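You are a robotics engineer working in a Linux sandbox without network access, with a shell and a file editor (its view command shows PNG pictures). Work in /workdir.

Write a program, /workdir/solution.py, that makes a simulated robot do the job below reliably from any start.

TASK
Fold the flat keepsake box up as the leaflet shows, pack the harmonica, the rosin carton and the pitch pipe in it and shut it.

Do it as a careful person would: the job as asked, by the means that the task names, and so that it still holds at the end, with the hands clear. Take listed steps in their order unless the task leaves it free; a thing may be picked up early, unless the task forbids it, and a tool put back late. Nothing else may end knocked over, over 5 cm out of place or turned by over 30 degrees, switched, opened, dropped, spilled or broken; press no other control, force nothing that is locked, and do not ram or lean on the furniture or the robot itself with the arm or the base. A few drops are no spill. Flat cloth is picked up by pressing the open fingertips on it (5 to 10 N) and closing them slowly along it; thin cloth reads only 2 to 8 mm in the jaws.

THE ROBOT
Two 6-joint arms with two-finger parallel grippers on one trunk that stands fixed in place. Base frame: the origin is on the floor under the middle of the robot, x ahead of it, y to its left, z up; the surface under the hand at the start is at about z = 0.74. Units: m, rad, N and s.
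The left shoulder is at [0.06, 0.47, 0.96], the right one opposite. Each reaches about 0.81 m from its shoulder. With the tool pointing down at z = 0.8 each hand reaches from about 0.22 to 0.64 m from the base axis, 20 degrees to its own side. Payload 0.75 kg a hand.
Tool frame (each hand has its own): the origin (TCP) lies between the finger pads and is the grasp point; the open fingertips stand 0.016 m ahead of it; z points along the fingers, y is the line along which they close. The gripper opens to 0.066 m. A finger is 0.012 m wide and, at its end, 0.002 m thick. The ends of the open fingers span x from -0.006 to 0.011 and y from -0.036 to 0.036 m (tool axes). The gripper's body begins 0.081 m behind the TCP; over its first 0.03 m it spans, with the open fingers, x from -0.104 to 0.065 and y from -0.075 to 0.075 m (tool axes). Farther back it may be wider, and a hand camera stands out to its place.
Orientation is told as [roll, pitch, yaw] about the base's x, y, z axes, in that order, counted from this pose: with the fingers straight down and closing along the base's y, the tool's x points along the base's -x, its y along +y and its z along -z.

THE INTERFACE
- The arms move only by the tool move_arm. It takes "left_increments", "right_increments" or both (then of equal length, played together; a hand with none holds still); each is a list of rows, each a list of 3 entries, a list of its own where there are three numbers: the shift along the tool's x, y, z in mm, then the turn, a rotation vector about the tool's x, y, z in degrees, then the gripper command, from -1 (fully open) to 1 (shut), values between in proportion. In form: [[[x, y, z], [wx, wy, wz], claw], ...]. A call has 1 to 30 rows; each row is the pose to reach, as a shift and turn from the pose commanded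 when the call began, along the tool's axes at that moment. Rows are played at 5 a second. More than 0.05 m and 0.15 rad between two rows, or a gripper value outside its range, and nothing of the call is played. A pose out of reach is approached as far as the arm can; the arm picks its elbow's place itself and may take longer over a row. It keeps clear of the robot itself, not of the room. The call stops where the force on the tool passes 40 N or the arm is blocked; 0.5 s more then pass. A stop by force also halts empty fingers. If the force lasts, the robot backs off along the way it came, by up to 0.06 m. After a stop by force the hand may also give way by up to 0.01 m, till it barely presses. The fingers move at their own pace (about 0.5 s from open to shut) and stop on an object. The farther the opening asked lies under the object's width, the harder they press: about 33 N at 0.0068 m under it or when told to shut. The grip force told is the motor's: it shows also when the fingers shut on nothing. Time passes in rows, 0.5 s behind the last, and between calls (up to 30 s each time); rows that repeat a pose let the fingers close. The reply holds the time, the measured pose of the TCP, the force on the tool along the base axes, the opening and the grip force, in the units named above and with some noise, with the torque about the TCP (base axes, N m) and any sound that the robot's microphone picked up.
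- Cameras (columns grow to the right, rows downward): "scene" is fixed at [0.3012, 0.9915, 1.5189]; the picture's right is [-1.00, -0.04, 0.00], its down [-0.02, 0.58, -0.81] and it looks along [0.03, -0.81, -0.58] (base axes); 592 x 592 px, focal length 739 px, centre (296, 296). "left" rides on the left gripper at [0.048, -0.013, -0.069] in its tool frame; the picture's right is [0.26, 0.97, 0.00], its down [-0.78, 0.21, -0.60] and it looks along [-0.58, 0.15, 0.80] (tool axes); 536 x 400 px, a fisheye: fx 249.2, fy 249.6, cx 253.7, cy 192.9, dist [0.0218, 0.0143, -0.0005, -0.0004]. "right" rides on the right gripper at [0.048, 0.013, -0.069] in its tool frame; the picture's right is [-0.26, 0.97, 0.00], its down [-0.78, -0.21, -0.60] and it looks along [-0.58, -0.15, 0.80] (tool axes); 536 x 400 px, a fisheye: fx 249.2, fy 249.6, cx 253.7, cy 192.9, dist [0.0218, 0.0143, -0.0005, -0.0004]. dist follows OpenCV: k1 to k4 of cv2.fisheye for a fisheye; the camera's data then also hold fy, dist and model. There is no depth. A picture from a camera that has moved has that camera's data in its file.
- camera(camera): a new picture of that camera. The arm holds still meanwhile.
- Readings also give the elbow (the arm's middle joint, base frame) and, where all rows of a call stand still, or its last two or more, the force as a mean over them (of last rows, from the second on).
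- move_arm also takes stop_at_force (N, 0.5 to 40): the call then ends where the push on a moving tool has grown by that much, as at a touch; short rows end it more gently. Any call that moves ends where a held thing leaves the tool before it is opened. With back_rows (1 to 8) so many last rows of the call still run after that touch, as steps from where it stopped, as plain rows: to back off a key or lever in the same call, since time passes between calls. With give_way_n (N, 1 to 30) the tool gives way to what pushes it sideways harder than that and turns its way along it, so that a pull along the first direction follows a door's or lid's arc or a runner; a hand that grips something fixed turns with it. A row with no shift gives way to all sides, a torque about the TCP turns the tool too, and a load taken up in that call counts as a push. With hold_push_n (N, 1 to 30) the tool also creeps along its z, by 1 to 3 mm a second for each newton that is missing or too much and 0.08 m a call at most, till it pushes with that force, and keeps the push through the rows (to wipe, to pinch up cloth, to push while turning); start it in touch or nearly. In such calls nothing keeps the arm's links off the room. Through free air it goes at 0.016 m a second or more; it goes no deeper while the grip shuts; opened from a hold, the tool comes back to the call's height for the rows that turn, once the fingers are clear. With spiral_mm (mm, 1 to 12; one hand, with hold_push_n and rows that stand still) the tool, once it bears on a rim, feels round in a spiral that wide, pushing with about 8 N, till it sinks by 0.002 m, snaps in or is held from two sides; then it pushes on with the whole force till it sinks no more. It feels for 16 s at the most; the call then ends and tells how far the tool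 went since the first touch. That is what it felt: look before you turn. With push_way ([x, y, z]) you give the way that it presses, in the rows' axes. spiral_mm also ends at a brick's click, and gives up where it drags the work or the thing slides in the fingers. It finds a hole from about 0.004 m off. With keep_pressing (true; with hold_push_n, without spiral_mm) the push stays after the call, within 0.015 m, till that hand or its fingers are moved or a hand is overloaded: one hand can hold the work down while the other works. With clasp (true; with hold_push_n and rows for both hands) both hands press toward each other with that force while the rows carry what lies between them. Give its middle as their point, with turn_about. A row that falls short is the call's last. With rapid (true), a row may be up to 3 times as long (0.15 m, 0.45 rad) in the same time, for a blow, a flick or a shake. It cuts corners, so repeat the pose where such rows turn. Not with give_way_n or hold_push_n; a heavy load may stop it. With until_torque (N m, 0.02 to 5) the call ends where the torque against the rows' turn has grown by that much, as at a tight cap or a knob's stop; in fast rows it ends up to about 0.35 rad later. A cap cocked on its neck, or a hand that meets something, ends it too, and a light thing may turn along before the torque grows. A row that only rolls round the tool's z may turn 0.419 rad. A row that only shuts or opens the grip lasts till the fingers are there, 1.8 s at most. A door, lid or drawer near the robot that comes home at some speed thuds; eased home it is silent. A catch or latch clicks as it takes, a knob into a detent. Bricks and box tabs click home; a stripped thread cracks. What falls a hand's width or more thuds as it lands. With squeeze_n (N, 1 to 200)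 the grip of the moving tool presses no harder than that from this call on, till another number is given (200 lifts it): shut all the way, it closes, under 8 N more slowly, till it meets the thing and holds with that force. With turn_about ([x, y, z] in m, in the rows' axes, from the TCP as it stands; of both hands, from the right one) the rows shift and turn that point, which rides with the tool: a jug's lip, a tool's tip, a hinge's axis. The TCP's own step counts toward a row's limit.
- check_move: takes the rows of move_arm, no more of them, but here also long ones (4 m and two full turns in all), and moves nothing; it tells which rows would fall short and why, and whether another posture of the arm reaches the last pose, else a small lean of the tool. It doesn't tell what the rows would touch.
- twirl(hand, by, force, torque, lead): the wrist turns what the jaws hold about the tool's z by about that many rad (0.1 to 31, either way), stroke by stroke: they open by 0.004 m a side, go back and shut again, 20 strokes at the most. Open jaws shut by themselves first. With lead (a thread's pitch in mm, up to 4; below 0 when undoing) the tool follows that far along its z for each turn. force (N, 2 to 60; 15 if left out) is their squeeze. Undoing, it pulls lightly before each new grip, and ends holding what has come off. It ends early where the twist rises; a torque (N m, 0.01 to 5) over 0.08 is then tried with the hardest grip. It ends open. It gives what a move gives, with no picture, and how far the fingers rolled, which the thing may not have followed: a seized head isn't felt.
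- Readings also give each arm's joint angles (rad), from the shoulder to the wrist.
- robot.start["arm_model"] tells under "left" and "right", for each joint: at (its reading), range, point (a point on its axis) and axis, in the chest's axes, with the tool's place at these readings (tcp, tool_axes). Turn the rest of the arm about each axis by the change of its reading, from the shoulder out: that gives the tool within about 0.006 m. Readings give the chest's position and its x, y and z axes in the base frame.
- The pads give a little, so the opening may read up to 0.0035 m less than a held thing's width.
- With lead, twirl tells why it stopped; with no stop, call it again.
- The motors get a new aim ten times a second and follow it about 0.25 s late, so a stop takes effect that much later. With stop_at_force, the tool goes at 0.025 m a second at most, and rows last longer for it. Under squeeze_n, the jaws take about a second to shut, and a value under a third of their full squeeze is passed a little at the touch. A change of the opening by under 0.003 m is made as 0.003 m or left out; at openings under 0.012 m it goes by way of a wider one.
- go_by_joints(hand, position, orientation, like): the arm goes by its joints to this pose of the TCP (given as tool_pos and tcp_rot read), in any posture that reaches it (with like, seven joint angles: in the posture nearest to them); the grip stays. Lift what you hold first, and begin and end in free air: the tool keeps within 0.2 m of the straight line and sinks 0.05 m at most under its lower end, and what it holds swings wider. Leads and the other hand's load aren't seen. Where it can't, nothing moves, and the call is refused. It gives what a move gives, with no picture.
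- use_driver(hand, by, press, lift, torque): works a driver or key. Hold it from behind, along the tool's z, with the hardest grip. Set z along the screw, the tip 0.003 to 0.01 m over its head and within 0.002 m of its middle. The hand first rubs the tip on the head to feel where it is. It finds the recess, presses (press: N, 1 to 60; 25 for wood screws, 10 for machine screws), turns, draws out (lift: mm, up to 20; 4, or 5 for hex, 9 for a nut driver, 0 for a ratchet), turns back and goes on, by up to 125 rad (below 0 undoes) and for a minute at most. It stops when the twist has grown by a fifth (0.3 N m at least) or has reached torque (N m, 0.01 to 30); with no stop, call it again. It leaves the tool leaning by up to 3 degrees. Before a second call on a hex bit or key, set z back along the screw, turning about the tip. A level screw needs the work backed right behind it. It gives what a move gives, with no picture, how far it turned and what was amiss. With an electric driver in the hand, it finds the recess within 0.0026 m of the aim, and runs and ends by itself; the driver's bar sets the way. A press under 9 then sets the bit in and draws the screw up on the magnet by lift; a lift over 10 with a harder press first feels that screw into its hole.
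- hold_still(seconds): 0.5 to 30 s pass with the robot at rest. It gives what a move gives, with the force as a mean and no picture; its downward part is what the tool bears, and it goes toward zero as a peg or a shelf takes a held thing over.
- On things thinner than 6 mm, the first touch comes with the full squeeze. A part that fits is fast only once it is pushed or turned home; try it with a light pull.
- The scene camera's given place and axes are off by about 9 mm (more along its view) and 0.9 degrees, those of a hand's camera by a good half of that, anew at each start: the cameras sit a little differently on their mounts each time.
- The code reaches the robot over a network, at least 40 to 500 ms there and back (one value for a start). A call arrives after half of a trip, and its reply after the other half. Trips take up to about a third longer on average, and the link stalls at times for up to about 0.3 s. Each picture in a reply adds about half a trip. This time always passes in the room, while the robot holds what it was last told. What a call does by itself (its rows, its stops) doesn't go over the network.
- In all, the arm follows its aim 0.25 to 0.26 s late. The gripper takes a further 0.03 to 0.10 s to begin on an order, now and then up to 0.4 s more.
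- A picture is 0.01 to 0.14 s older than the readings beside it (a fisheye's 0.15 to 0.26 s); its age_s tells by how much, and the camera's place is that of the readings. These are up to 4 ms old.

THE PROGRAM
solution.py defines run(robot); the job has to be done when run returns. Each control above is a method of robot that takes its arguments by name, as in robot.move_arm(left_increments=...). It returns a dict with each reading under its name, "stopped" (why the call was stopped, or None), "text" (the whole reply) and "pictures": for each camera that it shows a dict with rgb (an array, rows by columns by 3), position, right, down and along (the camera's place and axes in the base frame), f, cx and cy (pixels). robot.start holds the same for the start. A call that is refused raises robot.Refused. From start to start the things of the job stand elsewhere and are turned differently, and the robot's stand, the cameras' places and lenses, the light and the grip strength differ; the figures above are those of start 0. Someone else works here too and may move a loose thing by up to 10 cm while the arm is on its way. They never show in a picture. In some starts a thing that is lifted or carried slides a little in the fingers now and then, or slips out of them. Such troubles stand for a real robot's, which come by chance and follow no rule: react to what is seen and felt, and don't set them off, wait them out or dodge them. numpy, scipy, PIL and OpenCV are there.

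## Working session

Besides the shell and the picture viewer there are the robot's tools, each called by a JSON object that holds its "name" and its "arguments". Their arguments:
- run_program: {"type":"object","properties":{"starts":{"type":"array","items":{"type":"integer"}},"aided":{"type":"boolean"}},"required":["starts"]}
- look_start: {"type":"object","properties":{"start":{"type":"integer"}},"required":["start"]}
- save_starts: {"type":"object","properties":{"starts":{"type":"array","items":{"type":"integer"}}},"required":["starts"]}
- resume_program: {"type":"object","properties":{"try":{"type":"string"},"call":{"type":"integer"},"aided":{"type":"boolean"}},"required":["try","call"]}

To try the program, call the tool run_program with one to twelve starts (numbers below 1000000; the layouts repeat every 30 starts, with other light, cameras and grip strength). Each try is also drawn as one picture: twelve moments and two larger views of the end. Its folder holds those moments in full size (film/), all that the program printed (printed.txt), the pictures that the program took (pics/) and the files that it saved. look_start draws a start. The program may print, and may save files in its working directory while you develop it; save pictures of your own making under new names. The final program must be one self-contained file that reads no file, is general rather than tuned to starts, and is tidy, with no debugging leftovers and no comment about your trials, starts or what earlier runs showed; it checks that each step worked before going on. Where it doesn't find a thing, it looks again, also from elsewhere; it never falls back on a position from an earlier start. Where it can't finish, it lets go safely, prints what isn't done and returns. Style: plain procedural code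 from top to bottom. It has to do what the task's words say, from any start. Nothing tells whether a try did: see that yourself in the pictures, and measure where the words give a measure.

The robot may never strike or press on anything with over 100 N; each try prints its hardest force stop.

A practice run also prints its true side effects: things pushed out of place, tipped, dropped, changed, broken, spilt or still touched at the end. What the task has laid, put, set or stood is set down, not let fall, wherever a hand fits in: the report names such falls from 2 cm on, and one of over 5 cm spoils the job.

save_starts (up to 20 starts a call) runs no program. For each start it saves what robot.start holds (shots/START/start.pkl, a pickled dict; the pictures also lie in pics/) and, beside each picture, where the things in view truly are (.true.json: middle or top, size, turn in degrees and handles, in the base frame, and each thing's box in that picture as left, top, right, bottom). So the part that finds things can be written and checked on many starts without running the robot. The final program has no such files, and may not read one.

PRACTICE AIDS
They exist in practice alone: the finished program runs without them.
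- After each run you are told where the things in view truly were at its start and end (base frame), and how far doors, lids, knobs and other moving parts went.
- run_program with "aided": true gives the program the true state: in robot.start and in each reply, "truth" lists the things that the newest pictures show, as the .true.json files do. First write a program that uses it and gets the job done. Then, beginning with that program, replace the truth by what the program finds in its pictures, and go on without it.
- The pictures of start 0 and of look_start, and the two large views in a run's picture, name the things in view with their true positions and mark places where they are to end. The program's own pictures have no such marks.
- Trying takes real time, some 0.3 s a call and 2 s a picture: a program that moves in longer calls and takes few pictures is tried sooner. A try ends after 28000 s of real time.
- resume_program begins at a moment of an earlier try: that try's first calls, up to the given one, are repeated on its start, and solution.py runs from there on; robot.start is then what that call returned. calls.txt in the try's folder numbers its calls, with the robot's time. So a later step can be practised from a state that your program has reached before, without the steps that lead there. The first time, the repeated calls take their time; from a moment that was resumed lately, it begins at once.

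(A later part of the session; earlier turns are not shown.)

{"name": "run_program", "arguments": {"starts": [152,154,158,160,163,164,165,168,170,173,175,178], "aided": false}}

```text
start 152: the program ran to its end; ended at 2053 s after 1140 calls; force stops 4, the hardest at 44 N; side effects: none; picture: runs/085_start152/film.png
truly, at the start (base frame, m): flat keepsake box middle [0.353, -0.144, 0.741], turned -167.0 degrees; harmonica middle [0.41, 0.21, 0.749], turned -96.0 degrees; flat keepsake box inside top [0.353, -0.146, 0.743], turned -167.0 degrees; rosin carton middle [0.307, 0.104, 0.749], turned -15.0 degrees; pitch pipe middle [0.296, 0.208, 0.748], turned -145.0 degrees; flat keepsake box inner wall middle [0.313, 0.031, 0.741], turned to 0.0 degrees (shut 90.0, open 0.0); flat keepsake box front wall middle [0.326, -0.025, 0.741], turned to -0.0 degrees (shut 90.0, open 0.0); flat keepsake box wall top middle [0.319, 0.003, 0.741], turned to -0.0 degrees (shut 90.0, open 0.0); flat keepsake box left front ear middle [0.44, 0.001, 0.741], turned to -0.0 degrees (shut 90.0, open 0.0); flat keepsake box right front ear middle [0.212, -0.051, 0.741], turned to -0.0 degrees (shut 90.0, open 0.0); flat keepsake box right side middle [0.239, -0.17, 0.741], turned to 0.0 degrees (shut 90.0, open 0.0); flat keepsake box left side middle [0.467, -0.118, 0.741], turned to 0.0 degrees (shut 90.0, open 0.0); flat keepsake box back wall middle [0.38, -0.264, 0.741], turned to -0.0 degrees (shut 90.0, open 0.0); flat keepsake box right back ear middle [0.266, -0.289, 0.741], turned to 0.0 degrees (shut 90.0, open 0.0); flat keepsake box left back ear middle [0.494, -0.237, 0.741], turned to 0.0 degrees (shut 90.0, open 0.0); box leaflet middle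 [0.677, -0.203, 0.873], turned -90.0 degrees
truly, at the end (base frame, m): flat keepsake box middle [0.353, -0.042, 0.741], turned -168.0 degrees; flat keepsake box inside top [0.353, -0.044, 0.743], turned -168.0 degrees; flat keepsake box wall top middle [0.333, 0.049, 0.793], turned to 89.9 degrees (shut 90.0, open 0.0); flat keepsake box front wall middle [0.333, 0.052, 0.767], turned to 89.4 degrees (shut 90.0, open 0.0); flat keepsake box lid flap middle [0.335, 0.042, 0.771], turned to 90.9 degrees (shut 90.0, open 0.0); flat keepsake box inner wall middle [0.334, 0.045, 0.767], turned to 89.3 degrees (shut 90.0, open 0.0); flat keepsake box right back ear middle [0.31, -0.144, 0.767], turned to 95.8 degrees (shut 90.0, open 0.0); flat keepsake box back wall middle [0.373, -0.137, 0.767], turned to 90.7 degrees (shut 90.0, open 0.0); flat keepsake box lid middle [0.354, -0.047, 0.792], turned to 89.4 degrees (shut 90.0, open 0.0); flat keepsake box left lid wing middle [0.439, -0.025, 0.772], turned to 87.8 degrees (shut 90.0, open 0.0); flat keepsake box left side middle [0.443, -0.023, 0.767], turned to 89.2 degrees (shut 90.0, open 0.0); flat keepsake box right lid wing middle [0.267, -0.062, 0.772], turned to 87.8 degrees (shut 90.0, open 0.0); flat keepsake box right side middle [0.263, -0.062, 0.767], turned to 89.2 degrees (shut 90.0, open 0.0)
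truly, parts that move: flat keepsake box inner wall turns from 90 (shut) to 0 (open) degrees: 0 at the start, -0.1 to 123.9 on the way, 89.3 at the end; flat keepsake box front wall turns from 90 (shut) to 0 (open) degrees: -0 at the start, -2.7 to 90.7 on the way, 89.4 at the end; flat keepsake box wall top turns from 90 (shut) to 0 (open) degrees: -0 at the start, -0.1 to 90.7 on the way, 89.9 at the end; flat keepsake box left front ear turns from 90 (shut) to 0 (open) degrees: -0 at the start, -53.8 to 103.9 on the way, 89.6 at the end; flat keepsake box right front ear turns from 90 (shut) to 0 (open) degrees: -0 at the start, -69.7 to 105.6 on the way, 89.6 at the end; flat keepsake box right side turns from 90 (shut) to 0 (open) degrees: 0 at the start, 0 to 157.7 on the way, 89.2 at the end; flat keepsake box left side turns from 90 (shut) to 0 (open) degrees: 0 at the start, 0 to 151.4 on the way, 89.2 at the end; flat keepsake box back wall turns from 90 (shut) to 0 (open) degrees: -0 at the start, -1.6 to 90.7 on the way, 90.7 at the end
The box is folded, packed and shut.

start 154: the program ran to its end; ended at 2102 s after 1132 calls; force stops 3, the hardest at 40 N; side effects: none; picture: runs/085_start154/film.png
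truly, at the start (base frame, m): flat keepsake box middle [0.433, -0.081, 0.741], turned 170.0 degrees; harmonica middle [0.365, 0.217, 0.749], turned 173.0 degrees; flat keepsake box inside top [0.433, -0.082, 0.743], turned 170.0 degrees; rosin carton middle [0.356, 0.15, 0.749], turned 72.0 degrees; pitch pipe middle [0.265, 0.14, 0.748], turned 149.0 degrees; flat keepsake box inner wall middle [0.464, 0.096, 0.741], turned to 0.0 degrees (shut 90.0, open 0.0); flat keepsake box wall top middle [0.459, 0.068, 0.741], turned to -0.0 degrees (shut 90.0, open 0.0); flat keepsake box right front ear middle [0.339, 0.06, 0.741], turned to -0.0 degrees (shut 90.0, open 0.0); flat keepsake box front wall middle [0.454, 0.04, 0.741], turned to -0.0 degrees (shut 90.0, open 0.0); flat keepsake box right side middle [0.318, -0.061, 0.741], turned to 0.0 degrees (shut 90.0, open 0.0); flat keepsake box right back ear middle [0.298, -0.181, 0.741], turned to 0.0 degrees (shut 90.0, open 0.0); flat keepsake box left front ear middle [0.57, 0.02, 0.741], turned to -0.0 degrees (shut 90.0, open 0.0); flat keepsake box back wall middle [0.413, -0.201, 0.741], turned to -0.0 degrees (shut 90.0, open 0.0); flat keepsake box right lid wing middle [0.287, -0.302, 0.741], turned to 0.0 degrees (shut 90.0, open 0.0); flat keepsake box lid middle [0.393, -0.316, 0.741], turned to 0.0 degrees (shut 90.0, open 0.0); flat keepsake box left side middle [0.549, -0.1, 0.741], turned to 0.0 degrees (shut 90.0, open 0.0)
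truly, at the end (base frame, m): flat keepsake box middle [0.359, -0.038, 0.741], turned -167.0 degrees; flat keepsake box inside top [0.359, -0.039, 0.743], turned -167.0 degrees; flat keepsake box wall top middle [0.339, 0.054, 0.793], turned to 89.8 degrees (shut 90.0, open 0.0); flat keepsake box front wall middle [0.338, 0.057, 0.767], turned to 89.4 degrees (shut 90.0, open 0.0); flat keepsake box inner wall middle [0.34, 0.05, 0.767], turned to 89.4 degrees (shut 90.0, open 0.0); flat keepsake box lid flap middle [0.34, 0.047, 0.771], turned to 90.7 degrees (shut 90.0, open 0.0); flat keepsake box right back ear middle [0.317, -0.14, 0.767], turned to 95.7 degrees (shut 90.0, open 0.0); flat keepsake box back wall middle [0.38, -0.132, 0.767], turned to 90.6 degrees (shut 90.0, open 0.0); flat keepsake box lid middle [0.36, -0.042, 0.792], turned to 89.6 degrees (shut 90.0, open 0.0); flat keepsake box left lid wing middle [0.445, -0.02, 0.772], turned to 87.8 degrees (shut 90.0, open 0.0); flat keepsake box left side middle [0.449, -0.018, 0.767], turned to 89.2 degrees (shut 90.0, open 0.0); flat keepsake box right lid wing middle [0.274, -0.058, 0.772], turned to 87.8 degrees (shut 90.0, open 0.0); flat keepsake box right side middle [0.269, -0.058, 0.767], turned to 89.2 degrees (shut 90.0, open 0.0); box leaflet middle [0.677, -0.27, 0.873], turned -90.0 degrees
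truly, parts that move: flat keepsake box inner wall turns from 90 (shut) to 0 (open) degrees: 0 at the start, 0 to 122.8 on the way, 89.4 at the end; flat keepsake box wall top turns from 90 (shut) to 0 (open) degrees: -0 at the start, -0.1 to 90.7 on the way, 89.8 at the end; flat keepsake box right front ear turns from 90 (shut) to 0 (open) degrees: -0 at the start, -67 to 105.1 on the way, 89.6 at the end; flat keepsake box front wall turns from 90 (shut) to 0 (open) degrees: -0 at the start, -2.5 to 90.6 on the way, 89.4 at the end; flat keepsake box right side turns from 90 (shut) to 0 (open) degrees: 0 at the start, 0 to 157.5 on the way, 89.2 at the end; flat keepsake box right back ear turns from 90 (shut) to 0 (open) degrees: 0 at the start, -67 to 172 on the way, 95.7 at the end; flat keepsake box left front ear turns from 90 (shut) to 0 (open) degrees: -0 at the start, -69 to 104.2 on the way, 89.6 at the end; flat keepsake box back wall turns from 90 (shut) to 0 (open) degrees: -0 at the start, -1.2 to 90.7 on the way, 90.6 at the end
The box is folded, packed and shut.

start 158: the program ran to its end; ended at 3472 s after 2038 calls; force stops 21, the hardest at 48 N; side effects: none; picture: runs/085_start158/film.png
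truly, at the start (base frame, m): flat keepsake box middle [0.348, -0.067, 0.741], turned 166.0 degrees; harmonica middle [0.542, 0.268, 0.749], turned -168.0 degrees; flat keepsake box inside top [0.347, -0.068, 0.743], turned 166.0 degrees; rosin carton middle [0.538, 0.15, 0.749], turned -22.0 degrees; pitch pipe middle [0.418, 0.234, 0.748], turned 100.0 degrees; flat keepsake box front wall middle [0.378, 0.052, 0.741], turned to -0.0 degrees (shut 90.0, open 0.0); flat keepsake box right side middle [0.234, -0.038, 0.741], turned to 0.0 degrees (shut 90.0, open 0.0); flat keepsake box left side middle [0.461, -0.096, 0.741], turned to 0.0 degrees (shut 90.0, open 0.0); flat keepsake box wall top middle [0.385, 0.08, 0.741], turned to -0.0 degrees (shut 90.0, open 0.0); flat keepsake box back wall middle [0.317, -0.185, 0.741], turned to -0.0 degrees (shut 90.0, open 0.0); flat keepsake box right front ear middle [0.265, 0.081, 0.741], turned to -0.0 degrees (shut 90.0, open 0.0); flat keepsake box left front ear middle [0.492, 0.023, 0.741], turned to -0.0 degrees (shut 90.0, open 0.0); flat keepsake box inner wall middle [0.392, 0.107, 0.741], turned to 0.0 degrees (shut 90.0, open 0.0); flat keepsake box right back ear middle [0.204, -0.156, 0.741], turned to 0.0 degrees (shut 90.0, open 0.0); flat keepsake box left back ear middle [0.431, -0.214, 0.741], turned to 0.0 degrees (shut 90.0, open 0.0); flat keepsake box lid middle [0.288, -0.299, 0.741], turned to 0.0 degrees (shut 90.0, open 0.0)
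truly, at the end (base frame, m): flat keepsake box middle [0.361, -0.035, 0.741], turned -165.0 degrees; flat keepsake box inside top [0.362, -0.037, 0.743], turned -165.0 degrees; flat keepsake box wall top middle [0.337, 0.055, 0.793], turned to 88.5 degrees (shut 90.0, open 0.0); flat keepsake box front wall middle [0.336, 0.059, 0.767], turned to 89.4 degrees (shut 90.0, open 0.0); flat keepsake box inner wall middle [0.338, 0.052, 0.768], turned to 90.7 degrees (shut 90.0, open 0.0); flat keepsake box lid flap middle [0.338, 0.049, 0.771], turned to 90.7 degrees (shut 90.0, open 0.0); flat keepsake box right back ear middle [0.324, -0.139, 0.767], turned to 95.4 degrees (shut 90.0, open 0.0); flat keepsake box back wall middle [0.386, -0.128, 0.767], turned to 90.6 degrees (shut 90.0, open 0.0); flat keepsake box lid middle [0.362, -0.039, 0.792], turned to 89.6 degrees (shut 90.0, open 0.0); flat keepsake box left lid wing middle [0.446, -0.013, 0.772], turned to 87.8 degrees (shut 90.0, open 0.0); flat keepsake box left side middle [0.45, -0.011, 0.767], turned to 89.2 degrees (shut 90.0, open 0.0); flat keepsake box right lid wing middle [0.277, -0.059, 0.772], turned to 87.8 degrees (shut 90.0, open 0.0); flat keepsake box right side middle [0.272, -0.059, 0.767], turned to 89.2 degrees (shut 90.0, open 0.0)
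truly, parts that move: flat keepsake box front wall turns from 90 (shut) to 0 (open) degrees: -0 at the start, -2 to 90.9 on the way, 89.4 at the end; flat keepsake box right side turns from 90 (shut) to 0 (open) degrees: 0 at the start, 0 to 157.5 on the way, 89.2 at the end; flat keepsake box left side turns from 90 (shut) to 0 (open) degrees: 0 at the start, 0 to 154 on the way, 89.2 at the end; flat keepsake box wall top turns from 90 (shut) to 0 (open) degrees: -0 at the start, -0.1 to 89.8 on the way, 88.5 at the end; flat keepsake box back wall turns from 90 (shut) to 0 (open) degrees: -0 at the start, -1.5 to 90.6 on the way, 90.6 at the end; flat keepsake box right front ear turns from 90 (shut) to 0 (open) degrees: -0 at the start, -66.5 to 104.9 on the way, 89.6 at the end; flat keepsake box left front ear turns from 90 (shut) to 0 (open) degrees: -0 at the start, -55.3 to 104.1 on the way, 89.6 at the end; flat keepsake box inner wall turns from 90 (shut) to 0 (open) degrees: 0 at the start, 0 to 124.5 on the way, 90.7 at the end
Trouble in raising the far side: the far side does not stay folded.
The box is folded, packed and shut.

start 160: the program ran to its end; ended at 2215 s after 1235 calls; force stops 3, the hardest at 40 N; side effects: none; picture: runs/085_start160/film.png
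truly, at the start (base frame, m): flat keepsake box middle [0.458, 0.008, 0.741], turned 176.0 degrees; harmonica middle [0.444, 0.322, 0.749], turned 102.0 degrees; flat keepsake box inside top [0.458, 0.007, 0.743], turned 176.0 degrees; rosin carton middle [0.363, 0.372, 0.749], turned 84.0 degrees; pitch pipe middle [0.283, 0.211, 0.748], turned -172.0 degrees; flat keepsake box right side middle [0.341, 0.017, 0.741], turned to 0.0 degrees (shut 90.0, open 0.0); flat keepsake box right back ear middle [0.332, -0.104, 0.741], turned to 0.0 degrees (shut 90.0, open 0.0); flat keepsake box right front ear middle [0.351, 0.139, 0.741], turned to -0.0 degrees (shut 90.0, open 0.0); flat keepsake box back wall middle [0.449, -0.113, 0.741], turned to -0.0 degrees (shut 90.0, open 0.0); flat keepsake box front wall middle [0.467, 0.13, 0.741], turned to -0.0 degrees (shut 90.0, open 0.0); flat keepsake box wall top middle [0.47, 0.159, 0.741], turned to -0.0 degrees (shut 90.0, open 0.0); flat keepsake box right lid wing middle [0.333, -0.226, 0.741], turned to 0.0 degrees (shut 90.0, open 0.0); flat keepsake box inner wall middle [0.472, 0.188, 0.741], turned to 0.0 degrees (shut 90.0, open 0.0); flat keepsake box lid middle [0.44, -0.23, 0.741], turned to 0.0 degrees (shut 90.0, open 0.0); flat keepsake box left side middle [0.575, 0.0, 0.741], turned to 0.0 degrees (shut 90.0, open 0.0); flat keepsake box left back ear middle [0.566, -0.122, 0.741], turned to 0.0 degrees (shut 90.0, open 0.0)
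truly, at the end (base frame, m): flat keepsake box middle [0.36, -0.035, 0.741], turned -166.0 degrees; flat keepsake box inside top [0.361, -0.037, 0.743], turned -166.0 degrees; flat keepsake box wall top middle [0.338, 0.056, 0.793], turned to 89.3 degrees (shut 90.0, open 0.0); flat keepsake box front wall middle [0.337, 0.059, 0.767], turned to 89.4 degrees (shut 90.0, open 0.0); flat keepsake box inner wall middle [0.339, 0.052, 0.767], turned to 89.9 degrees (shut 90.0, open 0.0); flat keepsake box lid flap middle [0.339, 0.049, 0.769], turned to 90.3 degrees (shut 90.0, open 0.0); flat keepsake box right back ear middle [0.321, -0.138, 0.767], turned to 96.5 degrees (shut 90.0, open 0.0); flat keepsake box back wall middle [0.384, -0.128, 0.767], turned to 90.6 degrees (shut 90.0, open 0.0); flat keepsake box lid middle [0.362, -0.039, 0.791], turned to 90.0 degrees (shut 90.0, open 0.0); flat keepsake box left lid wing middle [0.446, -0.015, 0.771], turned to 87.9 degrees (shut 90.0, open 0.0); flat keepsake box left side middle [0.45, -0.013, 0.767], turned to 89.3 degrees (shut 90.0, open 0.0); flat keepsake box right lid wing middle [0.276, -0.057, 0.771], turned to 87.9 degrees (shut 90.0, open 0.0); flat keepsake box right side middle [0.271, -0.057, 0.767], turned to 89.3 degrees (shut 90.0, open 0.0)
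truly, parts that move: flat keepsake box right side turns from 90 (shut) to 0 (open) degrees: 0 at the start, 0 to 152.3 on the way, 89.3 at the end; flat keepsake box right back ear turns from 90 (shut) to 0 (open) degrees: 0 at the start, -51.7 to 172 on the way, 96.5 at the end; flat keepsake box right front ear turns from 90 (shut) to 0 (open) degrees: -0 at the start, -51.8 to 103.6 on the way, 89.6 at the end; flat keepsake box back wall turns from 90 (shut) to 0 (open) degrees: -0 at the start, -1.5 to 90.7 on the way, 90.6 at the end; flat keepsake box front wall turns from 90 (shut) to 0 (open) degrees: -0 at the start, -2 to 90.7 on the way, 89.4 at the end; flat keepsake box wall top turns from 90 (shut) to 0 (open) degrees: -0 at the start, -0.1 to 90.5 on the way, 89.3 at the end; flat keepsake box right lid wing turns from 90 (shut) to 0 (open) degrees: 0 at the start, 0 to 111 on the way, 87.9 at the end; flat keepsake box inner wall turns from 90 (shut) to 0 (open) degrees: 0 at the start, 0 to 123.9 on the way, 89.9 at the end
The box is folded, packed and shut.

start 163: the program ran to its end; ended at 2203 s after 1260 calls; force stops 6, the hardest at 45 N; side effects: none; picture: runs/085_start163/film.png
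truly, at the start (base frame, m): flat keepsake box middle [0.386, -0.161, 0.741], turned -176.0 degrees; harmonica middle [0.397, 0.214, 0.749], turned 55.0 degrees; flat keepsake box inside top [0.386, -0.162, 0.743], turned -176.0 degrees; rosin carton middle [0.477, 0.116, 0.749], turned 54.0 degrees; pitch pipe middle [0.293, 0.211, 0.748], turned 77.0 degrees; flat keepsake box right front ear middle [0.261, -0.047, 0.741], turned to -0.0 degrees (shut 90.0, open 0.0); flat keepsake box right side middle [0.269, -0.169, 0.741], turned to 0.0 degrees (shut 90.0, open 0.0); flat keepsake box front wall middle [0.378, -0.039, 0.741], turned to -0.0 degrees (shut 90.0, open 0.0); flat keepsake box wall top middle [0.376, -0.01, 0.741], turned to -0.0 degrees (shut 90.0, open 0.0); flat keepsake box inner wall middle [0.374, 0.018, 0.741], turned to 0.0 degrees (shut 90.0, open 0.0); flat keepsake box right back ear middle [0.278, -0.29, 0.741], turned to 0.0 degrees (shut 90.0, open 0.0); flat keepsake box back wall middle [0.395, -0.283, 0.741], turned to -0.0 degrees (shut 90.0, open 0.0); flat keepsake box left front ear middle [0.495, -0.03, 0.741], turned to -0.0 degrees (shut 90.0, open 0.0); flat keepsake box left side middle [0.503, -0.153, 0.741], turned to 0.0 degrees (shut 90.0, open 0.0); flat keepsake box left back ear middle [0.511, -0.274, 0.741], turned to 0.0 degrees (shut 90.0, open 0.0)
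truly, at the end (base frame, m): flat keepsake box middle [0.369, -0.042, 0.741], turned -165.0 degrees; flat keepsake box inside top [0.37, -0.043, 0.743], turned -165.0 degrees; flat keepsake box wall top middle [0.345, 0.049, 0.793], turned to 88.2 degrees (shut 90.0, open 0.0); flat keepsake box front wall middle [0.344, 0.052, 0.767], turned to 89.4 degrees (shut 90.0, open 0.0); flat keepsake box inner wall middle [0.346, 0.045, 0.768], turned to 91.0 degrees (shut 90.0, open 0.0); flat keepsake box lid flap middle [0.347, 0.042, 0.771], turned to 90.8 degrees (shut 90.0, open 0.0); flat keepsake box right back ear middle [0.332, -0.146, 0.767], turned to 94.5 degrees (shut 90.0, open 0.0); flat keepsake box back wall middle [0.394, -0.135, 0.767], turned to 90.6 degrees (shut 90.0, open 0.0); flat keepsake box lid middle [0.371, -0.046, 0.792], turned to 89.5 degrees (shut 90.0, open 0.0); flat keepsake box left lid wing middle [0.454, -0.02, 0.772], turned to 87.8 degrees (shut 90.0, open 0.0); flat keepsake box right lid wing middle [0.285, -0.065, 0.772], turned to 87.8 degrees (shut 90.0, open 0.0); flat keepsake box left side middle [0.458, -0.018, 0.767], turned to 89.2 degrees (shut 90.0, open 0.0); flat keepsake box right side middle [0.281, -0.065, 0.767], turned to 89.2 degrees (shut 90.0, open 0.0)
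truly, parts that move: flat keepsake box right front ear turns from 90 (shut) to 0 (open) degrees: -0 at the start, -52.9 to 104.7 on the way, 89.6 at the end; flat keepsake box right side turns from 90 (shut) to 0 (open) degrees: 0 at the start, 0 to 152.3 on the way, 89.2 at the end; flat keepsake box front wall turns from 90 (shut) to 0 (open) degrees: -0 at the start, -2.3 to 91 on the way, 89.4 at the end; flat keepsake box wall top turns from 90 (shut) to 0 (open) degrees: -0 at the start, -0.1 to 89.7 on the way, 88.2 at the end; flat keepsake box inner wall turns from 90 (shut) to 0 (open) degrees: 0 at the start, 0 to 124.3 on the way, 91 at the end; flat keepsake box right back ear turns from 90 (shut) to 0 (open) degrees: 0 at the start, -52.9 to 172 on the way, 94.5 at the end; flat keepsake box back wall turns from 90 (shut) to 0 (open) degrees: -0 at the start, -1.4 to 90.6 on the way, 90.6 at the end; flat keepsake box left front ear turns from 90 (shut) to 0 (open) degrees: -0 at the start, -49.5 to 104.1 on the way, 89.6 at the end
The box is folded, packed and shut.

start 164: the program ran to its end; ended at 2521 s after 1285 calls; force stops 4, the hardest at 44 N; side effects: none; picture: runs/085_start164/film.png
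truly, at the start (base frame, m): flat keepsake box middle [0.288, -0.045, 0.741], turned -172.0 degrees; harmonica middle [0.395, 0.23, 0.749], turned 17.0 degrees; flat keepsake box inside top [0.288, -0.047, 0.743], turned -172.0 degrees; rosin carton middle [0.274, 0.344, 0.749], turned -95.0 degrees; pitch pipe middle [0.535, 0.231, 0.748], turned 86.0 degrees; flat keepsake box front wall middle [0.272, 0.076, 0.741], turned to -0.0 degrees (shut 90.0, open 0.0); flat keepsake box wall top middle [0.268, 0.104, 0.741], turned to -0.0 degrees (shut 90.0, open 0.0); flat keepsake box left side middle [0.404, -0.03, 0.741], turned to 0.0 degrees (shut 90.0, open 0.0); flat keepsake box right side middle [0.172, -0.061, 0.741], turned to 0.0 degrees (shut 90.0, open 0.0); flat keepsake box left front ear middle [0.388, 0.092, 0.741], turned to -0.0 degrees (shut 90.0, open 0.0); flat keepsake box inner wall middle [0.264, 0.133, 0.741], turned to 0.0 degrees (shut 90.0, open 0.0); flat keepsake box right front ear middle [0.156, 0.06, 0.741], turned to -0.0 degrees (shut 90.0, open 0.0); flat keepsake box back wall middle [0.304, -0.167, 0.741], turned to -0.0 degrees (shut 90.0, open 0.0); flat keepsake box left back ear middle [0.42, -0.151, 0.741], turned to 0.0 degrees (shut 90.0, open 0.0); flat keepsake box right back ear middle [0.188, -0.182, 0.741], turned to 0.0 degrees (shut 90.0, open 0.0); flat keepsake box lid middle [0.32, -0.283, 0.741], turned to 0.0 degrees (shut 90.0, open 0.0)
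truly, at the end (base frame, m): flat keepsake box middle [0.362, -0.036, 0.741], turned -164.0 degrees; flat keepsake box inside top [0.363, -0.038, 0.743], turned -164.0 degrees; flat keepsake box wall top middle [0.336, 0.054, 0.793], turned to 90.0 degrees (shut 90.0, open 0.0); flat keepsake box front wall middle [0.335, 0.057, 0.767], turned to 89.4 degrees (shut 90.0, open 0.0); flat keepsake box lid flap middle [0.338, 0.047, 0.772], turned to 91.0 degrees (shut 90.0, open 0.0); flat keepsake box inner wall middle [0.337, 0.05, 0.767], turned to 89.2 degrees (shut 90.0, open 0.0); flat keepsake box right back ear middle [0.326, -0.14, 0.767], turned to 96.9 degrees (shut 90.0, open 0.0); flat keepsake box back wall middle [0.389, -0.129, 0.767], turned to 90.6 degrees (shut 90.0, open 0.0); flat keepsake box lid middle [0.363, -0.04, 0.793], turned to 89.2 degrees (shut 90.0, open 0.0); flat keepsake box left lid wing middle [0.447, -0.013, 0.773], turned to 87.8 degrees (shut 90.0, open 0.0); flat keepsake box left side middle [0.45, -0.011, 0.767], turned to 89.2 degrees (shut 90.0, open 0.0); flat keepsake box right lid wing middle [0.278, -0.061, 0.773], turned to 87.8 degrees (shut 90.0, open 0.0); flat keepsake box right side middle [0.274, -0.062, 0.767], turned to 89.2 degrees (shut 90.0, open 0.0)
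truly, parts that move: flat keepsake box front wall turns from 90 (shut) to 0 (open) degrees: -0 at the start, -1.2 to 90.7 on the way, 89.4 at the end; flat keepsake box wall top turns from 90 (shut) to 0 (open) degrees: -0 at the start, -0.1 to 91.5 on the way, 90 at the end; flat keepsake box left side turns from 90 (shut) to 0 (open) degrees: 0 at the start, 0 to 158.4 on the way, 89.2 at the end; flat keepsake box right side turns from 90 (shut) to 0 (open) degrees: 0 at the start, 0 to 153.6 on the way, 89.2 at the end; flat keepsake box left front ear turns from 90 (shut) to 0 (open) degrees: -0 at the start, -66 to 104.8 on the way, 89.6 at the end; flat keepsake box inner wall turns from 90 (shut) to 0 (open) degrees: 0 at the start, -0.2 to 122.8 on the way, 89.2 at the end; flat keepsake box right front ear turns from 90 (shut) to 0 (open) degrees: -0 at the start, -56.1 to 103.9 on the way, 89.6 at the end; flat keepsake box back wall turns from 90 (shut) to 0 (open) degrees: -0 at the start, -1.2 to 90.7 on the way, 90.6 at the end
The box is folded, packed and shut.

start 165: the program ran to its end; ended at 2170 s after 1246 calls; force stops 3, the hardest at 40 N; side effects: none; picture: runs/085_start165/film.png
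truly, at the start (base frame, m): flat keepsake box middle [0.424, -0.114, 0.741], turned 160.0 degrees; harmonica middle [0.589, 0.117, 0.749], turned -17.0 degrees; flat keepsake box inside top [0.423, -0.115, 0.743], turned 160.0 degrees; rosin carton middle [0.301, 0.112, 0.749], turned -43.0 degrees; pitch pipe middle [0.475, 0.15, 0.748], turned -69.0 degrees; flat keepsake box right side middle [0.314, -0.074, 0.741], turned to 0.0 degrees (shut 90.0, open 0.0); flat keepsake box right back ear middle [0.272, -0.189, 0.741], turned to 0.0 degrees (shut 90.0, open 0.0); flat keepsake box back wall middle [0.382, -0.229, 0.741], turned to -0.0 degrees (shut 90.0, open 0.0); flat keepsake box right front ear middle [0.355, 0.041, 0.741], turned to -0.0 degrees (shut 90.0, open 0.0); flat keepsake box front wall middle [0.465, 0.001, 0.741], turned to -0.0 degrees (shut 90.0, open 0.0); flat keepsake box wall top middle [0.475, 0.028, 0.741], turned to -0.0 degrees (shut 90.0, open 0.0); flat keepsake box left side middle [0.534, -0.154, 0.741], turned to 0.0 degrees (shut 90.0, open 0.0); flat keepsake box inner wall middle [0.485, 0.055, 0.741], turned to 0.0 degrees (shut 90.0, open 0.0); flat keepsake box right lid wing middle [0.241, -0.306, 0.741], turned to 0.0 degrees (shut 90.0, open 0.0); flat keepsake box left back ear middle [0.493, -0.268, 0.741], turned to 0.0 degrees (shut 90.0, open 0.0); flat keepsake box lid middle [0.343, -0.339, 0.741], turned to 0.0 degrees (shut 90.0, open 0.0)
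truly, at the end (base frame, m): flat keepsake box middle [0.358, -0.045, 0.741], turned -167.0 degrees; flat keepsake box inside top [0.358, -0.047, 0.743], turned -167.0 degrees; flat keepsake box wall top middle [0.337, 0.046, 0.793], turned to 89.4 degrees (shut 90.0, open 0.0); flat keepsake box front wall middle [0.336, 0.049, 0.767], turned to 89.4 degrees (shut 90.0, open 0.0); flat keepsake box inner wall middle [0.337, 0.042, 0.767], turned to 89.8 degrees (shut 90.0, open 0.0); flat keepsake box lid flap middle [0.338, 0.039, 0.771], turned to 90.7 degrees (shut 90.0, open 0.0); flat keepsake box right back ear middle [0.317, -0.148, 0.767], turned to 94.8 degrees (shut 90.0, open 0.0); flat keepsake box back wall middle [0.38, -0.139, 0.767], turned to 90.6 degrees (shut 90.0, open 0.0); flat keepsake box lid middle [0.359, -0.049, 0.792], turned to 89.6 degrees (shut 90.0, open 0.0); box leaflet middle [0.673, -0.341, 0.873], turned -89.0 degrees; flat keepsake box left lid wing middle [0.444, -0.026, 0.772], turned to 87.8 degrees (shut 90.0, open 0.0); flat keepsake box left side middle [0.447, -0.024, 0.767], turned to 89.2 degrees (shut 90.0, open 0.0); flat keepsake box right lid wing middle [0.273, -0.066, 0.772], turned to 87.9 degrees (shut 90.0, open 0.0); flat keepsake box right side middle [0.269, -0.066, 0.767], turned to 89.3 degrees (shut 90.0, open 0.0)
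truly, parts that move: flat keepsake box right side turns from 90 (shut) to 0 (open) degrees: 0 at the start, 0 to 161.9 on the way, 89.3 at the end; flat keepsake box right back ear turns from 90 (shut) to 0 (open) degrees: 0 at the start, -78.9 to 172 on the way, 94.8 at the end; flat keepsake box back wall turns from 90 (shut) to 0 (open) degrees: -0 at the start, -1.2 to 90.6 on the way, 90.6 at the end; flat keepsake box right front ear turns from 90 (shut) to 0 (open) degrees: -0 at the start, -78.9 to 104.9 on the way, 89.6 at the end; flat keepsake box front wall turns from 90 (shut) to 0 (open) degrees: -0 at the start, -2.4 to 90.6 on the way, 89.4 at the end; flat keepsake box wall top turns from 90 (shut) to 0 (open) degrees: -0 at the start, -0.1 to 90.7 on the way, 89.4 at the end; flat keepsake box left side turns from 90 (shut) to 0 (open) degrees: 0 at the start, 0 to 159.7 on the way, 89.2 at the end; flat keepsake box inner wall turns from 90 (shut) to 0 (open) degrees: 0 at the start, 0 to 123.3 on the way, 89.8 at the end
The box is folded, packed and shut.

start 168: the program ran to its end; ended at 2259 s after 1315 calls; force stops 3, the hardest at 40 N; side effects: none; picture: runs/085_start168/film.png
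truly, at the start (base frame, m): flat keepsake box middle [0.431, -0.128, 0.741], turned -159.0 degrees; harmonica middle [0.535, 0.369, 0.749], turned 29.0 degrees; flat keepsake box inside top [0.432, -0.13, 0.743], turned -159.0 degrees; rosin carton middle [0.407, 0.137, 0.749], turned -97.0 degrees; pitch pipe middle [0.45, 0.216, 0.748], turned -113.0 degrees; flat keepsake box right front ear middle [0.278, -0.057, 0.741], turned to -0.0 degrees (shut 90.0, open 0.0); flat keepsake box front wall middle [0.386, -0.014, 0.741], turned to -0.0 degrees (shut 90.0, open 0.0); flat keepsake box wall top middle [0.376, 0.013, 0.741], turned to -0.0 degrees (shut 90.0, open 0.0); flat keepsake box right side middle [0.322, -0.171, 0.741], turned to 0.0 degrees (shut 90.0, open 0.0); flat keepsake box inner wall middle [0.366, 0.039, 0.741], turned to 0.0 degrees (shut 90.0, open 0.0); flat keepsake box left front ear middle [0.495, 0.029, 0.741], turned to -0.0 degrees (shut 90.0, open 0.0); flat keepsake box left side middle [0.54, -0.085, 0.741], turned to 0.0 degrees (shut 90.0, open 0.0); flat keepsake box right back ear middle [0.367, -0.284, 0.741], turned to 0.0 degrees (shut 90.0, open 0.0); flat keepsake box back wall middle [0.476, -0.242, 0.741], turned to -0.0 degrees (shut 90.0, open 0.0); flat keepsake box left back ear middle [0.585, -0.199, 0.741], turned to 0.0 degrees (shut 90.0, open 0.0); flat keepsake box lid middle [0.519, -0.351, 0.741], turned to 0.0 degrees (shut 90.0, open 0.0)
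truly, at the end (base frame, m): flat keepsake box middle [0.364, -0.044, 0.741], turned -165.0 degrees; flat keepsake box inside top [0.364, -0.045, 0.743], turned -165.0 degrees; flat keepsake box wall top middle [0.339, 0.047, 0.793], turned to 89.4 degrees (shut 90.0, open 0.0); flat keepsake box front wall middle [0.338, 0.05, 0.767], turned to 89.4 degrees (shut 90.0, open 0.0); flat keepsake box inner wall middle [0.34, 0.043, 0.767], turned to 89.8 degrees (shut 90.0, open 0.0); flat keepsake box lid flap middle [0.341, 0.04, 0.769], turned to 90.3 degrees (shut 90.0, open 0.0); flat keepsake box right back ear middle [0.326, -0.147, 0.767], turned to 95.8 degrees (shut 90.0, open 0.0); flat keepsake box back wall middle [0.389, -0.136, 0.767], turned to 90.6 degrees (shut 90.0, open 0.0); flat keepsake box lid middle [0.365, -0.048, 0.791], turned to 90.1 degrees (shut 90.0, open 0.0); flat keepsake box left lid wing middle [0.449, -0.022, 0.771], turned to 87.9 degrees (shut 90.0, open 0.0); flat keepsake box left side middle [0.452, -0.019, 0.767], turned to 89.3 degrees (shut 90.0, open 0.0); flat keepsake box right lid wing middle [0.28, -0.068, 0.771], turned to 87.9 degrees (shut 90.0, open 0.0); flat keepsake box right side middle [0.275, -0.068, 0.767], turned to 89.3 degrees (shut 90.0, open 0.0)
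truly, parts that move: flat keepsake box right front ear turns from 90 (shut) to 0 (open) degrees: -0 at the start, -60.6 to 103.6 on the way, 89.6 at the end; flat keepsake box front wall turns from 90 (shut) to 0 (open) degrees: -0 at the start, -1.9 to 90.7 on the way, 89.4 at the end; flat keepsake box wall top turns from 90 (shut) to 0 (open) degrees: -0 at the start, -0.1 to 90.7 on the way, 89.4 at the end; flat keepsake box right side turns from 90 (shut) to 0 (open) degrees: 0 at the start, 0 to 154.7 on the way, 89.3 at the end; flat keepsake box inner wall turns from 90 (shut) to 0 (open) degrees: 0 at the start, 0 to 122.7 on the way, 89.8 at the end; flat keepsake box left front ear turns from 90 (shut) to 0 (open) degrees: -0 at the start, -71.1 to 103.8 on the way, 89.6 at the end; flat keepsake box left side turns from 90 (shut) to 0 (open) degrees: 0 at the start, 0 to 158.5 on the way, 89.3 at the end; flat keepsake box right back ear turns from 90 (shut) to 0 (open) degrees: 0 at the start, -60.6 to 172 on the way, 95.8 at the end
The box is folded, packed and shut.

start 170: the program ran to its end; ended at 2210 s after 1068 calls; force stops 1, the hardest at 40 N; side effects: none; picture: runs/085_start170/film.png
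truly, at the start (base frame, m): flat keepsake box middle [0.345, -0.132, 0.741], turned -178.0 degrees; harmonica middle [0.336, 0.293, 0.749], turned 157.0 degrees; flat keepsake box inside top [0.345, -0.133, 0.743], turned -178.0 degrees; rosin carton middle [0.303, 0.185, 0.749], turned -155.0 degrees; pitch pipe middle [0.423, 0.197, 0.748], turned -152.0 degrees; flat keepsake box front wall middle [0.341, -0.009, 0.741], turned to -0.0 degrees (shut 90.0, open 0.0); flat keepsake box wall top middle [0.34, 0.019, 0.741], turned to -0.0 degrees (shut 90.0, open 0.0); flat keepsake box inner wall middle [0.338, 0.048, 0.741], turned to 0.0 degrees (shut 90.0, open 0.0); flat keepsake box left front ear middle [0.457, -0.005, 0.741], turned to -0.0 degrees (shut 90.0, open 0.0); flat keepsake box right front ear middle [0.224, -0.013, 0.741], turned to -0.0 degrees (shut 90.0, open 0.0); flat keepsake box left side middle [0.462, -0.127, 0.741], turned to 0.0 degrees (shut 90.0, open 0.0); flat keepsake box right side middle [0.228, -0.136, 0.741], turned to 0.0 degrees (shut 90.0, open 0.0); box leaflet middle [0.641, -0.034, 0.873], turned -84.0 degrees; flat keepsake box back wall middle [0.349, -0.254, 0.741], turned to -0.0 degrees (shut 90.0, open 0.0); flat keepsake box left back ear middle [0.466, -0.249, 0.741], turned to 0.0 degrees (shut 90.0, open 0.0); flat keepsake box right back ear middle [0.232, -0.258, 0.741], turned to 0.0 degrees (shut 90.0, open 0.0)
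truly, at the end (base frame, m): flat keepsake box middle [0.366, -0.038, 0.741], turned -167.0 degrees; flat keepsake box inside top [0.367, -0.039, 0.743], turned -167.0 degrees; flat keepsake box wall top middle [0.345, 0.053, 0.792], turned to 91.0 degrees (shut 90.0, open 0.0); flat keepsake box front wall middle [0.345, 0.057, 0.767], turned to 89.4 degrees (shut 90.0, open 0.0); flat keepsake box inner wall middle [0.346, 0.05, 0.767], turned to 88.2 degrees (shut 90.0, open 0.0); flat keepsake box lid flap middle [0.347, 0.047, 0.77], turned to 90.4 degrees (shut 90.0, open 0.0); flat keepsake box right back ear middle [0.325, -0.14, 0.767], turned to 96.3 degrees (shut 90.0, open 0.0); flat keepsake box back wall middle [0.388, -0.132, 0.767], turned to 90.5 degrees (shut 90.0, open 0.0); flat keepsake box lid middle [0.367, -0.042, 0.792], turned to 89.9 degrees (shut 90.0, open 0.0); flat keepsake box left lid wing middle [0.452, -0.019, 0.772], turned to 87.9 degrees (shut 90.0, open 0.0); flat keepsake box left side middle [0.456, -0.017, 0.767], turned to 89.3 degrees (shut 90.0, open 0.0); flat keepsake box right lid wing middle [0.281, -0.059, 0.772], turned to 87.9 degrees (shut 90.0, open 0.0); flat keepsake box right side middle [0.277, -0.058, 0.767], turned to 89.3 degrees (shut 90.0, open 0.0)
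truly, parts that move: flat keepsake box front wall turns from 90 (shut) to 0 (open) degrees: -0 at the start, -1.6 to 90.6 on the way, 89.4 at the end; flat keepsake box wall top turns from 90 (shut) to 0 (open) degrees: -0 at the start, -0.1 to 92.4 on the way, 91 at the end; flat keepsake box inner wall turns from 90 (shut) to 0 (open) degrees: 0 at the start, 0 to 123.4 on the way, 88.2 at the end; flat keepsake box left front ear turns from 90 (shut) to 0 (open) degrees: -0 at the start, -78.9 to 103.7 on the way, 89.6 at the end; flat keepsake box right front ear turns from 90 (shut) to 0 (open) degrees: -0 at the start, -52.8 to 104.6 on the way, 89.6 at the end; flat keepsake box left side turns from 90 (shut) to 0 (open) degrees: 0 at the start, 0 to 161.8 on the way, 89.3 at the end; flat keepsake box right side turns from 90 (shut) to 0 (open) degrees: 0 at the start, 0 to 152.3 on the way, 89.3 at the end; flat keepsake box back wall turns from 90 (shut) to 0 (open) degrees: -0 at the start, -1.2 to 90.7 on the way, 90.5 at the end
The box is folded, packed and shut.

start 173: the program ran to its end; ended at 2024 s after 1069 calls; force stops 0; side effects: none; picture: runs/085_start173/film.png
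truly, at the start (base frame, m): flat keepsake box middle [0.43, -0.183, 0.741], turned -171.0 degrees; harmonica middle [0.451, 0.116, 0.749], turned 175.0 degrees; flat keepsake box inside top [0.431, -0.185, 0.743], turned -171.0 degrees; rosin carton middle [0.441, 0.191, 0.749], turned 66.0 degrees; pitch pipe middle [0.319, 0.179, 0.748], turned -51.0 degrees; flat keepsake box right side middle [0.314, -0.201, 0.741], turned to 0.0 degrees (shut 90.0, open 0.0); flat keepsake box back wall middle [0.449, -0.304, 0.741], turned to -0.0 degrees (shut 90.0, open 0.0); flat keepsake box front wall middle [0.412, -0.063, 0.741], turned to -0.0 degrees (shut 90.0, open 0.0); flat keepsake box left side middle [0.546, -0.166, 0.741], turned to 0.0 degrees (shut 90.0, open 0.0); flat keepsake box right back ear middle [0.333, -0.321, 0.741], turned to 0.0 degrees (shut 90.0, open 0.0); flat keepsake box right front ear middle [0.296, -0.08, 0.741], turned to -0.0 degrees (shut 90.0, open 0.0); flat keepsake box wall top middle [0.408, -0.034, 0.741], turned to -0.0 degrees (shut 90.0, open 0.0); flat keepsake box left back ear middle [0.564, -0.286, 0.741], turned to 0.0 degrees (shut 90.0, open 0.0); flat keepsake box inner wall middle [0.404, -0.006, 0.741], turned to 0.0 degrees (shut 90.0, open 0.0); flat keepsake box left front ear middle [0.528, -0.045, 0.741], turned to -0.0 degrees (shut 90.0, open 0.0); flat keepsake box lid middle [0.466, -0.42, 0.741], turned to 0.0 degrees (shut 90.0, open 0.0)
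truly, at the end (base frame, m): flat keepsake box middle [0.366, -0.037, 0.741], turned -167.0 degrees; flat keepsake box inside top [0.366, -0.039, 0.743], turned -167.0 degrees; flat keepsake box wall top middle [0.345, 0.054, 0.793], turned to 89.0 degrees (shut 90.0, open 0.0); flat keepsake box front wall middle [0.345, 0.057, 0.767], turned to 89.4 degrees (shut 90.0, open 0.0); flat keepsake box inner wall middle [0.346, 0.05, 0.768], turned to 90.2 degrees (shut 90.0, open 0.0); flat keepsake box lid flap middle [0.347, 0.047, 0.77], turned to 90.4 degrees (shut 90.0, open 0.0); flat keepsake box right back ear middle [0.324, -0.139, 0.767], turned to 96.1 degrees (shut 90.0, open 0.0); flat keepsake box back wall middle [0.387, -0.131, 0.767], turned to 90.6 degrees (shut 90.0, open 0.0); flat keepsake box lid middle [0.367, -0.041, 0.792], turned to 89.9 degrees (shut 90.0, open 0.0); flat keepsake box left lid wing middle [0.452, -0.019, 0.772], turned to 87.9 degrees (shut 90.0, open 0.0); flat keepsake box left side middle [0.456, -0.017, 0.767], turned to 89.3 degrees (shut 90.0, open 0.0); flat keepsake box right lid wing middle [0.281, -0.058, 0.772], turned to 87.9 degrees (shut 90.0, open 0.0); flat keepsake box right side middle [0.276, -0.057, 0.767], turned to 89.3 degrees (shut 90.0, open 0.0)
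truly, parts that move: flat keepsake box right side turns from 90 (shut) to 0 (open) degrees: 0 at the start, 0 to 158.8 on the way, 89.3 at the end; flat keepsake box back wall turns from 90 (shut) to 0 (open) degrees: -0 at the start, -1.4 to 90.7 on the way, 90.6 at the end; flat keepsake box front wall turns from 90 (shut) to 0 (open) degrees: -0 at the start, -1.1 to 90.6 on the way, 89.4 at the end; flat keepsake box left side turns from 90 (shut) to 0 (open) degrees: 0 at the start, 0 to 153.7 on the way, 89.3 at the end; flat keepsake box right back ear turns from 90 (shut) to 0 (open) degrees: 0 at the start, -73.3 to 172 on the way, 96.1 at the end; flat keepsake box right front ear turns from 90 (shut) to 0 (open) degrees: -0 at the start, -73.3 to 104.5 on the way, 89.6 at the end; flat keepsake box wall top turns from 90 (shut) to 0 (open) degrees: -0 at the start, -0.1 to 90 on the way, 89 at the end; flat keepsake box left back ear turns from 90 (shut) to 0 (open) degrees: 0 at the start, -59.7 to 172 on the way, 95.1 at the end
The box is folded, packed and shut.

start 175: the program ran to its end; ended at 2743 s after 1308 calls; force stops 4, the hardest at 45 N; side effects: none; picture: runs/085_start175/film.png
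truly, at the start (base frame, m): flat keepsake box middle [0.369, -0.075, 0.741], turned -165.0 degrees; harmonica middle [0.398, 0.372, 0.749], turned -70.0 degrees; flat keepsake box inside top [0.369, -0.077, 0.743], turned -165.0 degrees; rosin carton middle [0.576, 0.236, 0.749], turned -172.0 degrees; pitch pipe middle [0.273, 0.301, 0.748], turned -75.0 degrees; flat keepsake box right front ear middle [0.225, 0.014, 0.741], turned to -0.0 degrees (shut 90.0, open 0.0); flat keepsake box front wall middle [0.338, 0.043, 0.741], turned to -0.0 degrees (shut 90.0, open 0.0); flat keepsake box right side middle [0.256, -0.105, 0.741], turned to 0.0 degrees (shut 90.0, open 0.0); flat keepsake box wall top middle [0.331, 0.071, 0.741], turned to -0.0 degrees (shut 90.0, open 0.0); flat keepsake box inner wall middle [0.323, 0.099, 0.741], turned to 0.0 degrees (shut 90.0, open 0.0); flat keepsake box left front ear middle [0.451, 0.073, 0.741], turned to -0.0 degrees (shut 90.0, open 0.0); flat keepsake box left side middle [0.482, -0.045, 0.741], turned to 0.0 degrees (shut 90.0, open 0.0); flat keepsake box right back ear middle [0.287, -0.223, 0.741], turned to 0.0 degrees (shut 90.0, open 0.0); flat keepsake box back wall middle [0.4, -0.193, 0.741], turned to -0.0 degrees (shut 90.0, open 0.0); flat keepsake box left back ear middle [0.513, -0.163, 0.741], turned to 0.0 degrees (shut 90.0, open 0.0)
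truly, at the end (base frame, m): flat keepsake box middle [0.356, -0.04, 0.741], turned -166.0 degrees; flat keepsake box inside top [0.356, -0.041, 0.743], turned -166.0 degrees; flat keepsake box wall top middle [0.334, 0.051, 0.793], turned to 89.3 degrees (shut 90.0, open 0.0); flat keepsake box front wall middle [0.333, 0.054, 0.767], turned to 89.4 degrees (shut 90.0, open 0.0); flat keepsake box lid flap middle [0.336, 0.045, 0.772], turned to 91.0 degrees (shut 90.0, open 0.0); flat keepsake box inner wall middle [0.335, 0.048, 0.767], turned to 89.9 degrees (shut 90.0, open 0.0); flat keepsake box right back ear middle [0.315, -0.142, 0.767], turned to 97.2 degrees (shut 90.0, open 0.0); flat keepsake box back wall middle [0.379, -0.133, 0.767], turned to 90.7 degrees (shut 90.0, open 0.0); flat keepsake box lid middle [0.357, -0.044, 0.793], turned to 89.2 degrees (shut 90.0, open 0.0); flat keepsake box left lid wing middle [0.442, -0.02, 0.773], turned to 87.8 degrees (shut 90.0, open 0.0); flat keepsake box left side middle [0.445, -0.018, 0.767], turned to 89.2 degrees (shut 90.0, open 0.0); flat keepsake box right lid wing middle [0.271, -0.061, 0.773], turned to 87.8 degrees (shut 90.0, open 0.0); flat keepsake box right side middle [0.267, -0.061, 0.767], turned to 89.3 degrees (shut 90.0, open 0.0)
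truly, parts that move: flat keepsake box right front ear turns from 90 (shut) to 0 (open) degrees: -0 at the start, -75.9 to 119.6 on the way, 89.6 at the end; flat keepsake box front wall turns from 90 (shut) to 0 (open) degrees: -0 at the start, -2.4 to 93 on the way, 89.4 at the end; flat keepsake box right side turns from 90 (shut) to 0 (open) degrees: 0 at the start, 0 to 159.9 on the way, 89.3 at the end; flat keepsake box wall top turns from 90 (shut) to 0 (open) degrees: -0 at the start, -0.1 to 90.4 on the way, 89.3 at the end; flat keepsake box inner wall turns from 90 (shut) to 0 (open) degrees: 0 at the start, 0 to 123.3 on the way, 89.9 at the end; flat keepsake box left front ear turns from 90 (shut) to 0 (open) degrees: -0 at the start, -63.3 to 112.8 on the way, 89.6 at the end; flat keepsake box left side turns from 90 (shut) to 0 (open) degrees: 0 at the start, 0 to 156.3 on the way, 89.2 at the end; flat keepsake box right back ear turns from 90 (shut) to 0 (open) degrees: 0 at the start, -75.8 to 172 on the way, 97.2 at the end
The box is folded, packed and shut.

start 178: the program ran to its end; ended at 2296 s after 1196 calls; force stops 2, the hardest at 40 N; side effects: none; picture: runs/085_start178/film.png
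truly, at the start (base frame, m): flat keepsake box middle [0.415, -0.15, 0.741], turned 168.0 degrees; harmonica middle [0.434, 0.286, 0.749], turned -112.0 degrees; flat keepsake box inside top [0.415, -0.151, 0.743], turned 168.0 degrees; rosin carton middle [0.428, 0.164, 0.749], turned -114.0 degrees; pitch pipe middle [0.29, 0.163, 0.748], turned 153.0 degrees; flat keepsake box right front ear middle [0.326, -0.005, 0.741], turned to -0.0 degrees (shut 90.0, open 0.0); flat keepsake box right side middle [0.3, -0.125, 0.741], turned to 0.0 degrees (shut 90.0, open 0.0); flat keepsake box front wall middle [0.441, -0.03, 0.741], turned to -0.0 degrees (shut 90.0, open 0.0); flat keepsake box wall top middle [0.447, -0.002, 0.741], turned to -0.0 degrees (shut 90.0, open 0.0); flat keepsake box inner wall middle [0.453, 0.026, 0.741], turned to 0.0 degrees (shut 90.0, open 0.0); flat keepsake box right back ear middle [0.275, -0.244, 0.741], turned to 0.0 degrees (shut 90.0, open 0.0); flat keepsake box left front ear middle [0.555, -0.054, 0.741], turned to -0.0 degrees (shut 90.0, open 0.0); flat keepsake box back wall middle [0.389, -0.269, 0.741], turned to -0.0 degrees (shut 90.0, open 0.0); flat keepsake box left side middle [0.53, -0.174, 0.741], turned to 0.0 degrees (shut 90.0, open 0.0); flat keepsake box left back ear middle [0.504, -0.293, 0.741], turned to 0.0 degrees (shut 90.0, open 0.0); box leaflet middle [0.712, -0.053, 0.873], turned -78.0 degrees
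truly, at the end (base frame, m): flat keepsake box middle [0.369, -0.034, 0.741], turned -166.0 degrees; flat keepsake box inside top [0.369, -0.035, 0.743], turned -166.0 degrees; flat keepsake box wall top middle [0.346, 0.057, 0.792], turned to 90.8 degrees (shut 90.0, open 0.0); flat keepsake box front wall middle [0.345, 0.06, 0.767], turned to 89.4 degrees (shut 90.0, open 0.0); flat keepsake box inner wall middle [0.347, 0.053, 0.767], turned to 88.4 degrees (shut 90.0, open 0.0); flat keepsake box lid flap middle [0.348, 0.05, 0.77], turned to 90.5 degrees (shut 90.0, open 0.0); flat keepsake box right back ear middle [0.329, -0.137, 0.767], turned to 95.5 degrees (shut 90.0, open 0.0); flat keepsake box back wall middle [0.392, -0.127, 0.767], turned to 90.6 degrees (shut 90.0, open 0.0); flat keepsake box lid middle [0.37, -0.038, 0.792], turned to 89.8 degrees (shut 90.0, open 0.0); flat keepsake box left lid wing middle [0.454, -0.014, 0.772], turned to 87.8 degrees (shut 90.0, open 0.0); flat keepsake box left side middle [0.458, -0.012, 0.767], turned to 89.3 degrees (shut 90.0, open 0.0); flat keepsake box right lid wing middle [0.284, -0.056, 0.772], turned to 87.9 degrees (shut 90.0, open 0.0); flat keepsake box right side middle [0.279, -0.056, 0.767], turned to 89.4 degrees (shut 90.0, open 0.0)
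truly, parts that move: flat keepsake box right front ear turns from 90 (shut) to 0 (open) degrees: -0 at the start, -66 to 109.4 on the way, 89.6 at the end; flat keepsake box right side turns from 90 (shut) to 0 (open) degrees: 0 at the start, 0 to 157.1 on the way, 89.4 at the end; flat keepsake box front wall turns from 90 (shut) to 0 (open) degrees: -0 at the start, -1.3 to 92.3 on the way, 89.4 at the end; flat keepsake box wall top turns from 90 (shut) to 0 (open) degrees: -0 at the start, -0.1 to 92 on the way, 90.8 at the end; flat keepsake box inner wall turns from 90 (shut) to 0 (open) degrees: 0 at the start, 0 to 121 on the way, 88.4 at the end; flat keepsake box right back ear turns from 90 (shut) to 0 (open) degrees: 0 at the start, -65.9 to 172 on the way, 95.5 at the end; flat keepsake box left front ear turns from 90 (shut) to 0 (open) degrees: -0 at the start, -67.4 to 105.6 on the way, 89.6 at the end; flat keepsake box back wall turns from 90 (shut) to 0 (open) degrees: -0 at the start, -1.4 to 90.7 on the way, 90.6 at the end
The box is folded, packed and shut.
```

```bash
cd /workdir; ls runs/085_start152 runs/085_start152/film; ls runs/085_start152/pics | tail -30 | tr '\n' ' '; tail -5 runs/085_start152/calls.txt; ls runs/085_start152/pics | wc -l
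```

```text
runs/085_start152:
calls.txt
film
film.png
pics
printed.txt
solution.py

runs/085_start152/film:
00_0s.png
01_55s.png
02_109s.png
03_196s.png
04_309s.png
05_474s.png
06_690s.png
07_854s.png
08_1051s.png
09_1367s.png
10_1685s.png
11_2053s.png
807_right.json 807_right.png 810_right.json 810_right.png 825_right.json 825_right.png 842_right.json 842_right.png 845_right.json 845_right.png 872_right.json 872_right.png 875_right.json 875_right.png 889_right.json 889_right.png 913_right.json 913_right.png 916_right.json 916_right.png 940_right.json 940_right.png 943_right.json 943_right.png 969_right.json 969_right.png 972_right.json 972_right.png 986_right.json 986_right.png 1136 2039.1 s move_arm
1137 2039.2 s camera
1138 2041.5 s move_arm
1139 2048.2 s move_arm
1140 2052.8 s move_arm
228
```

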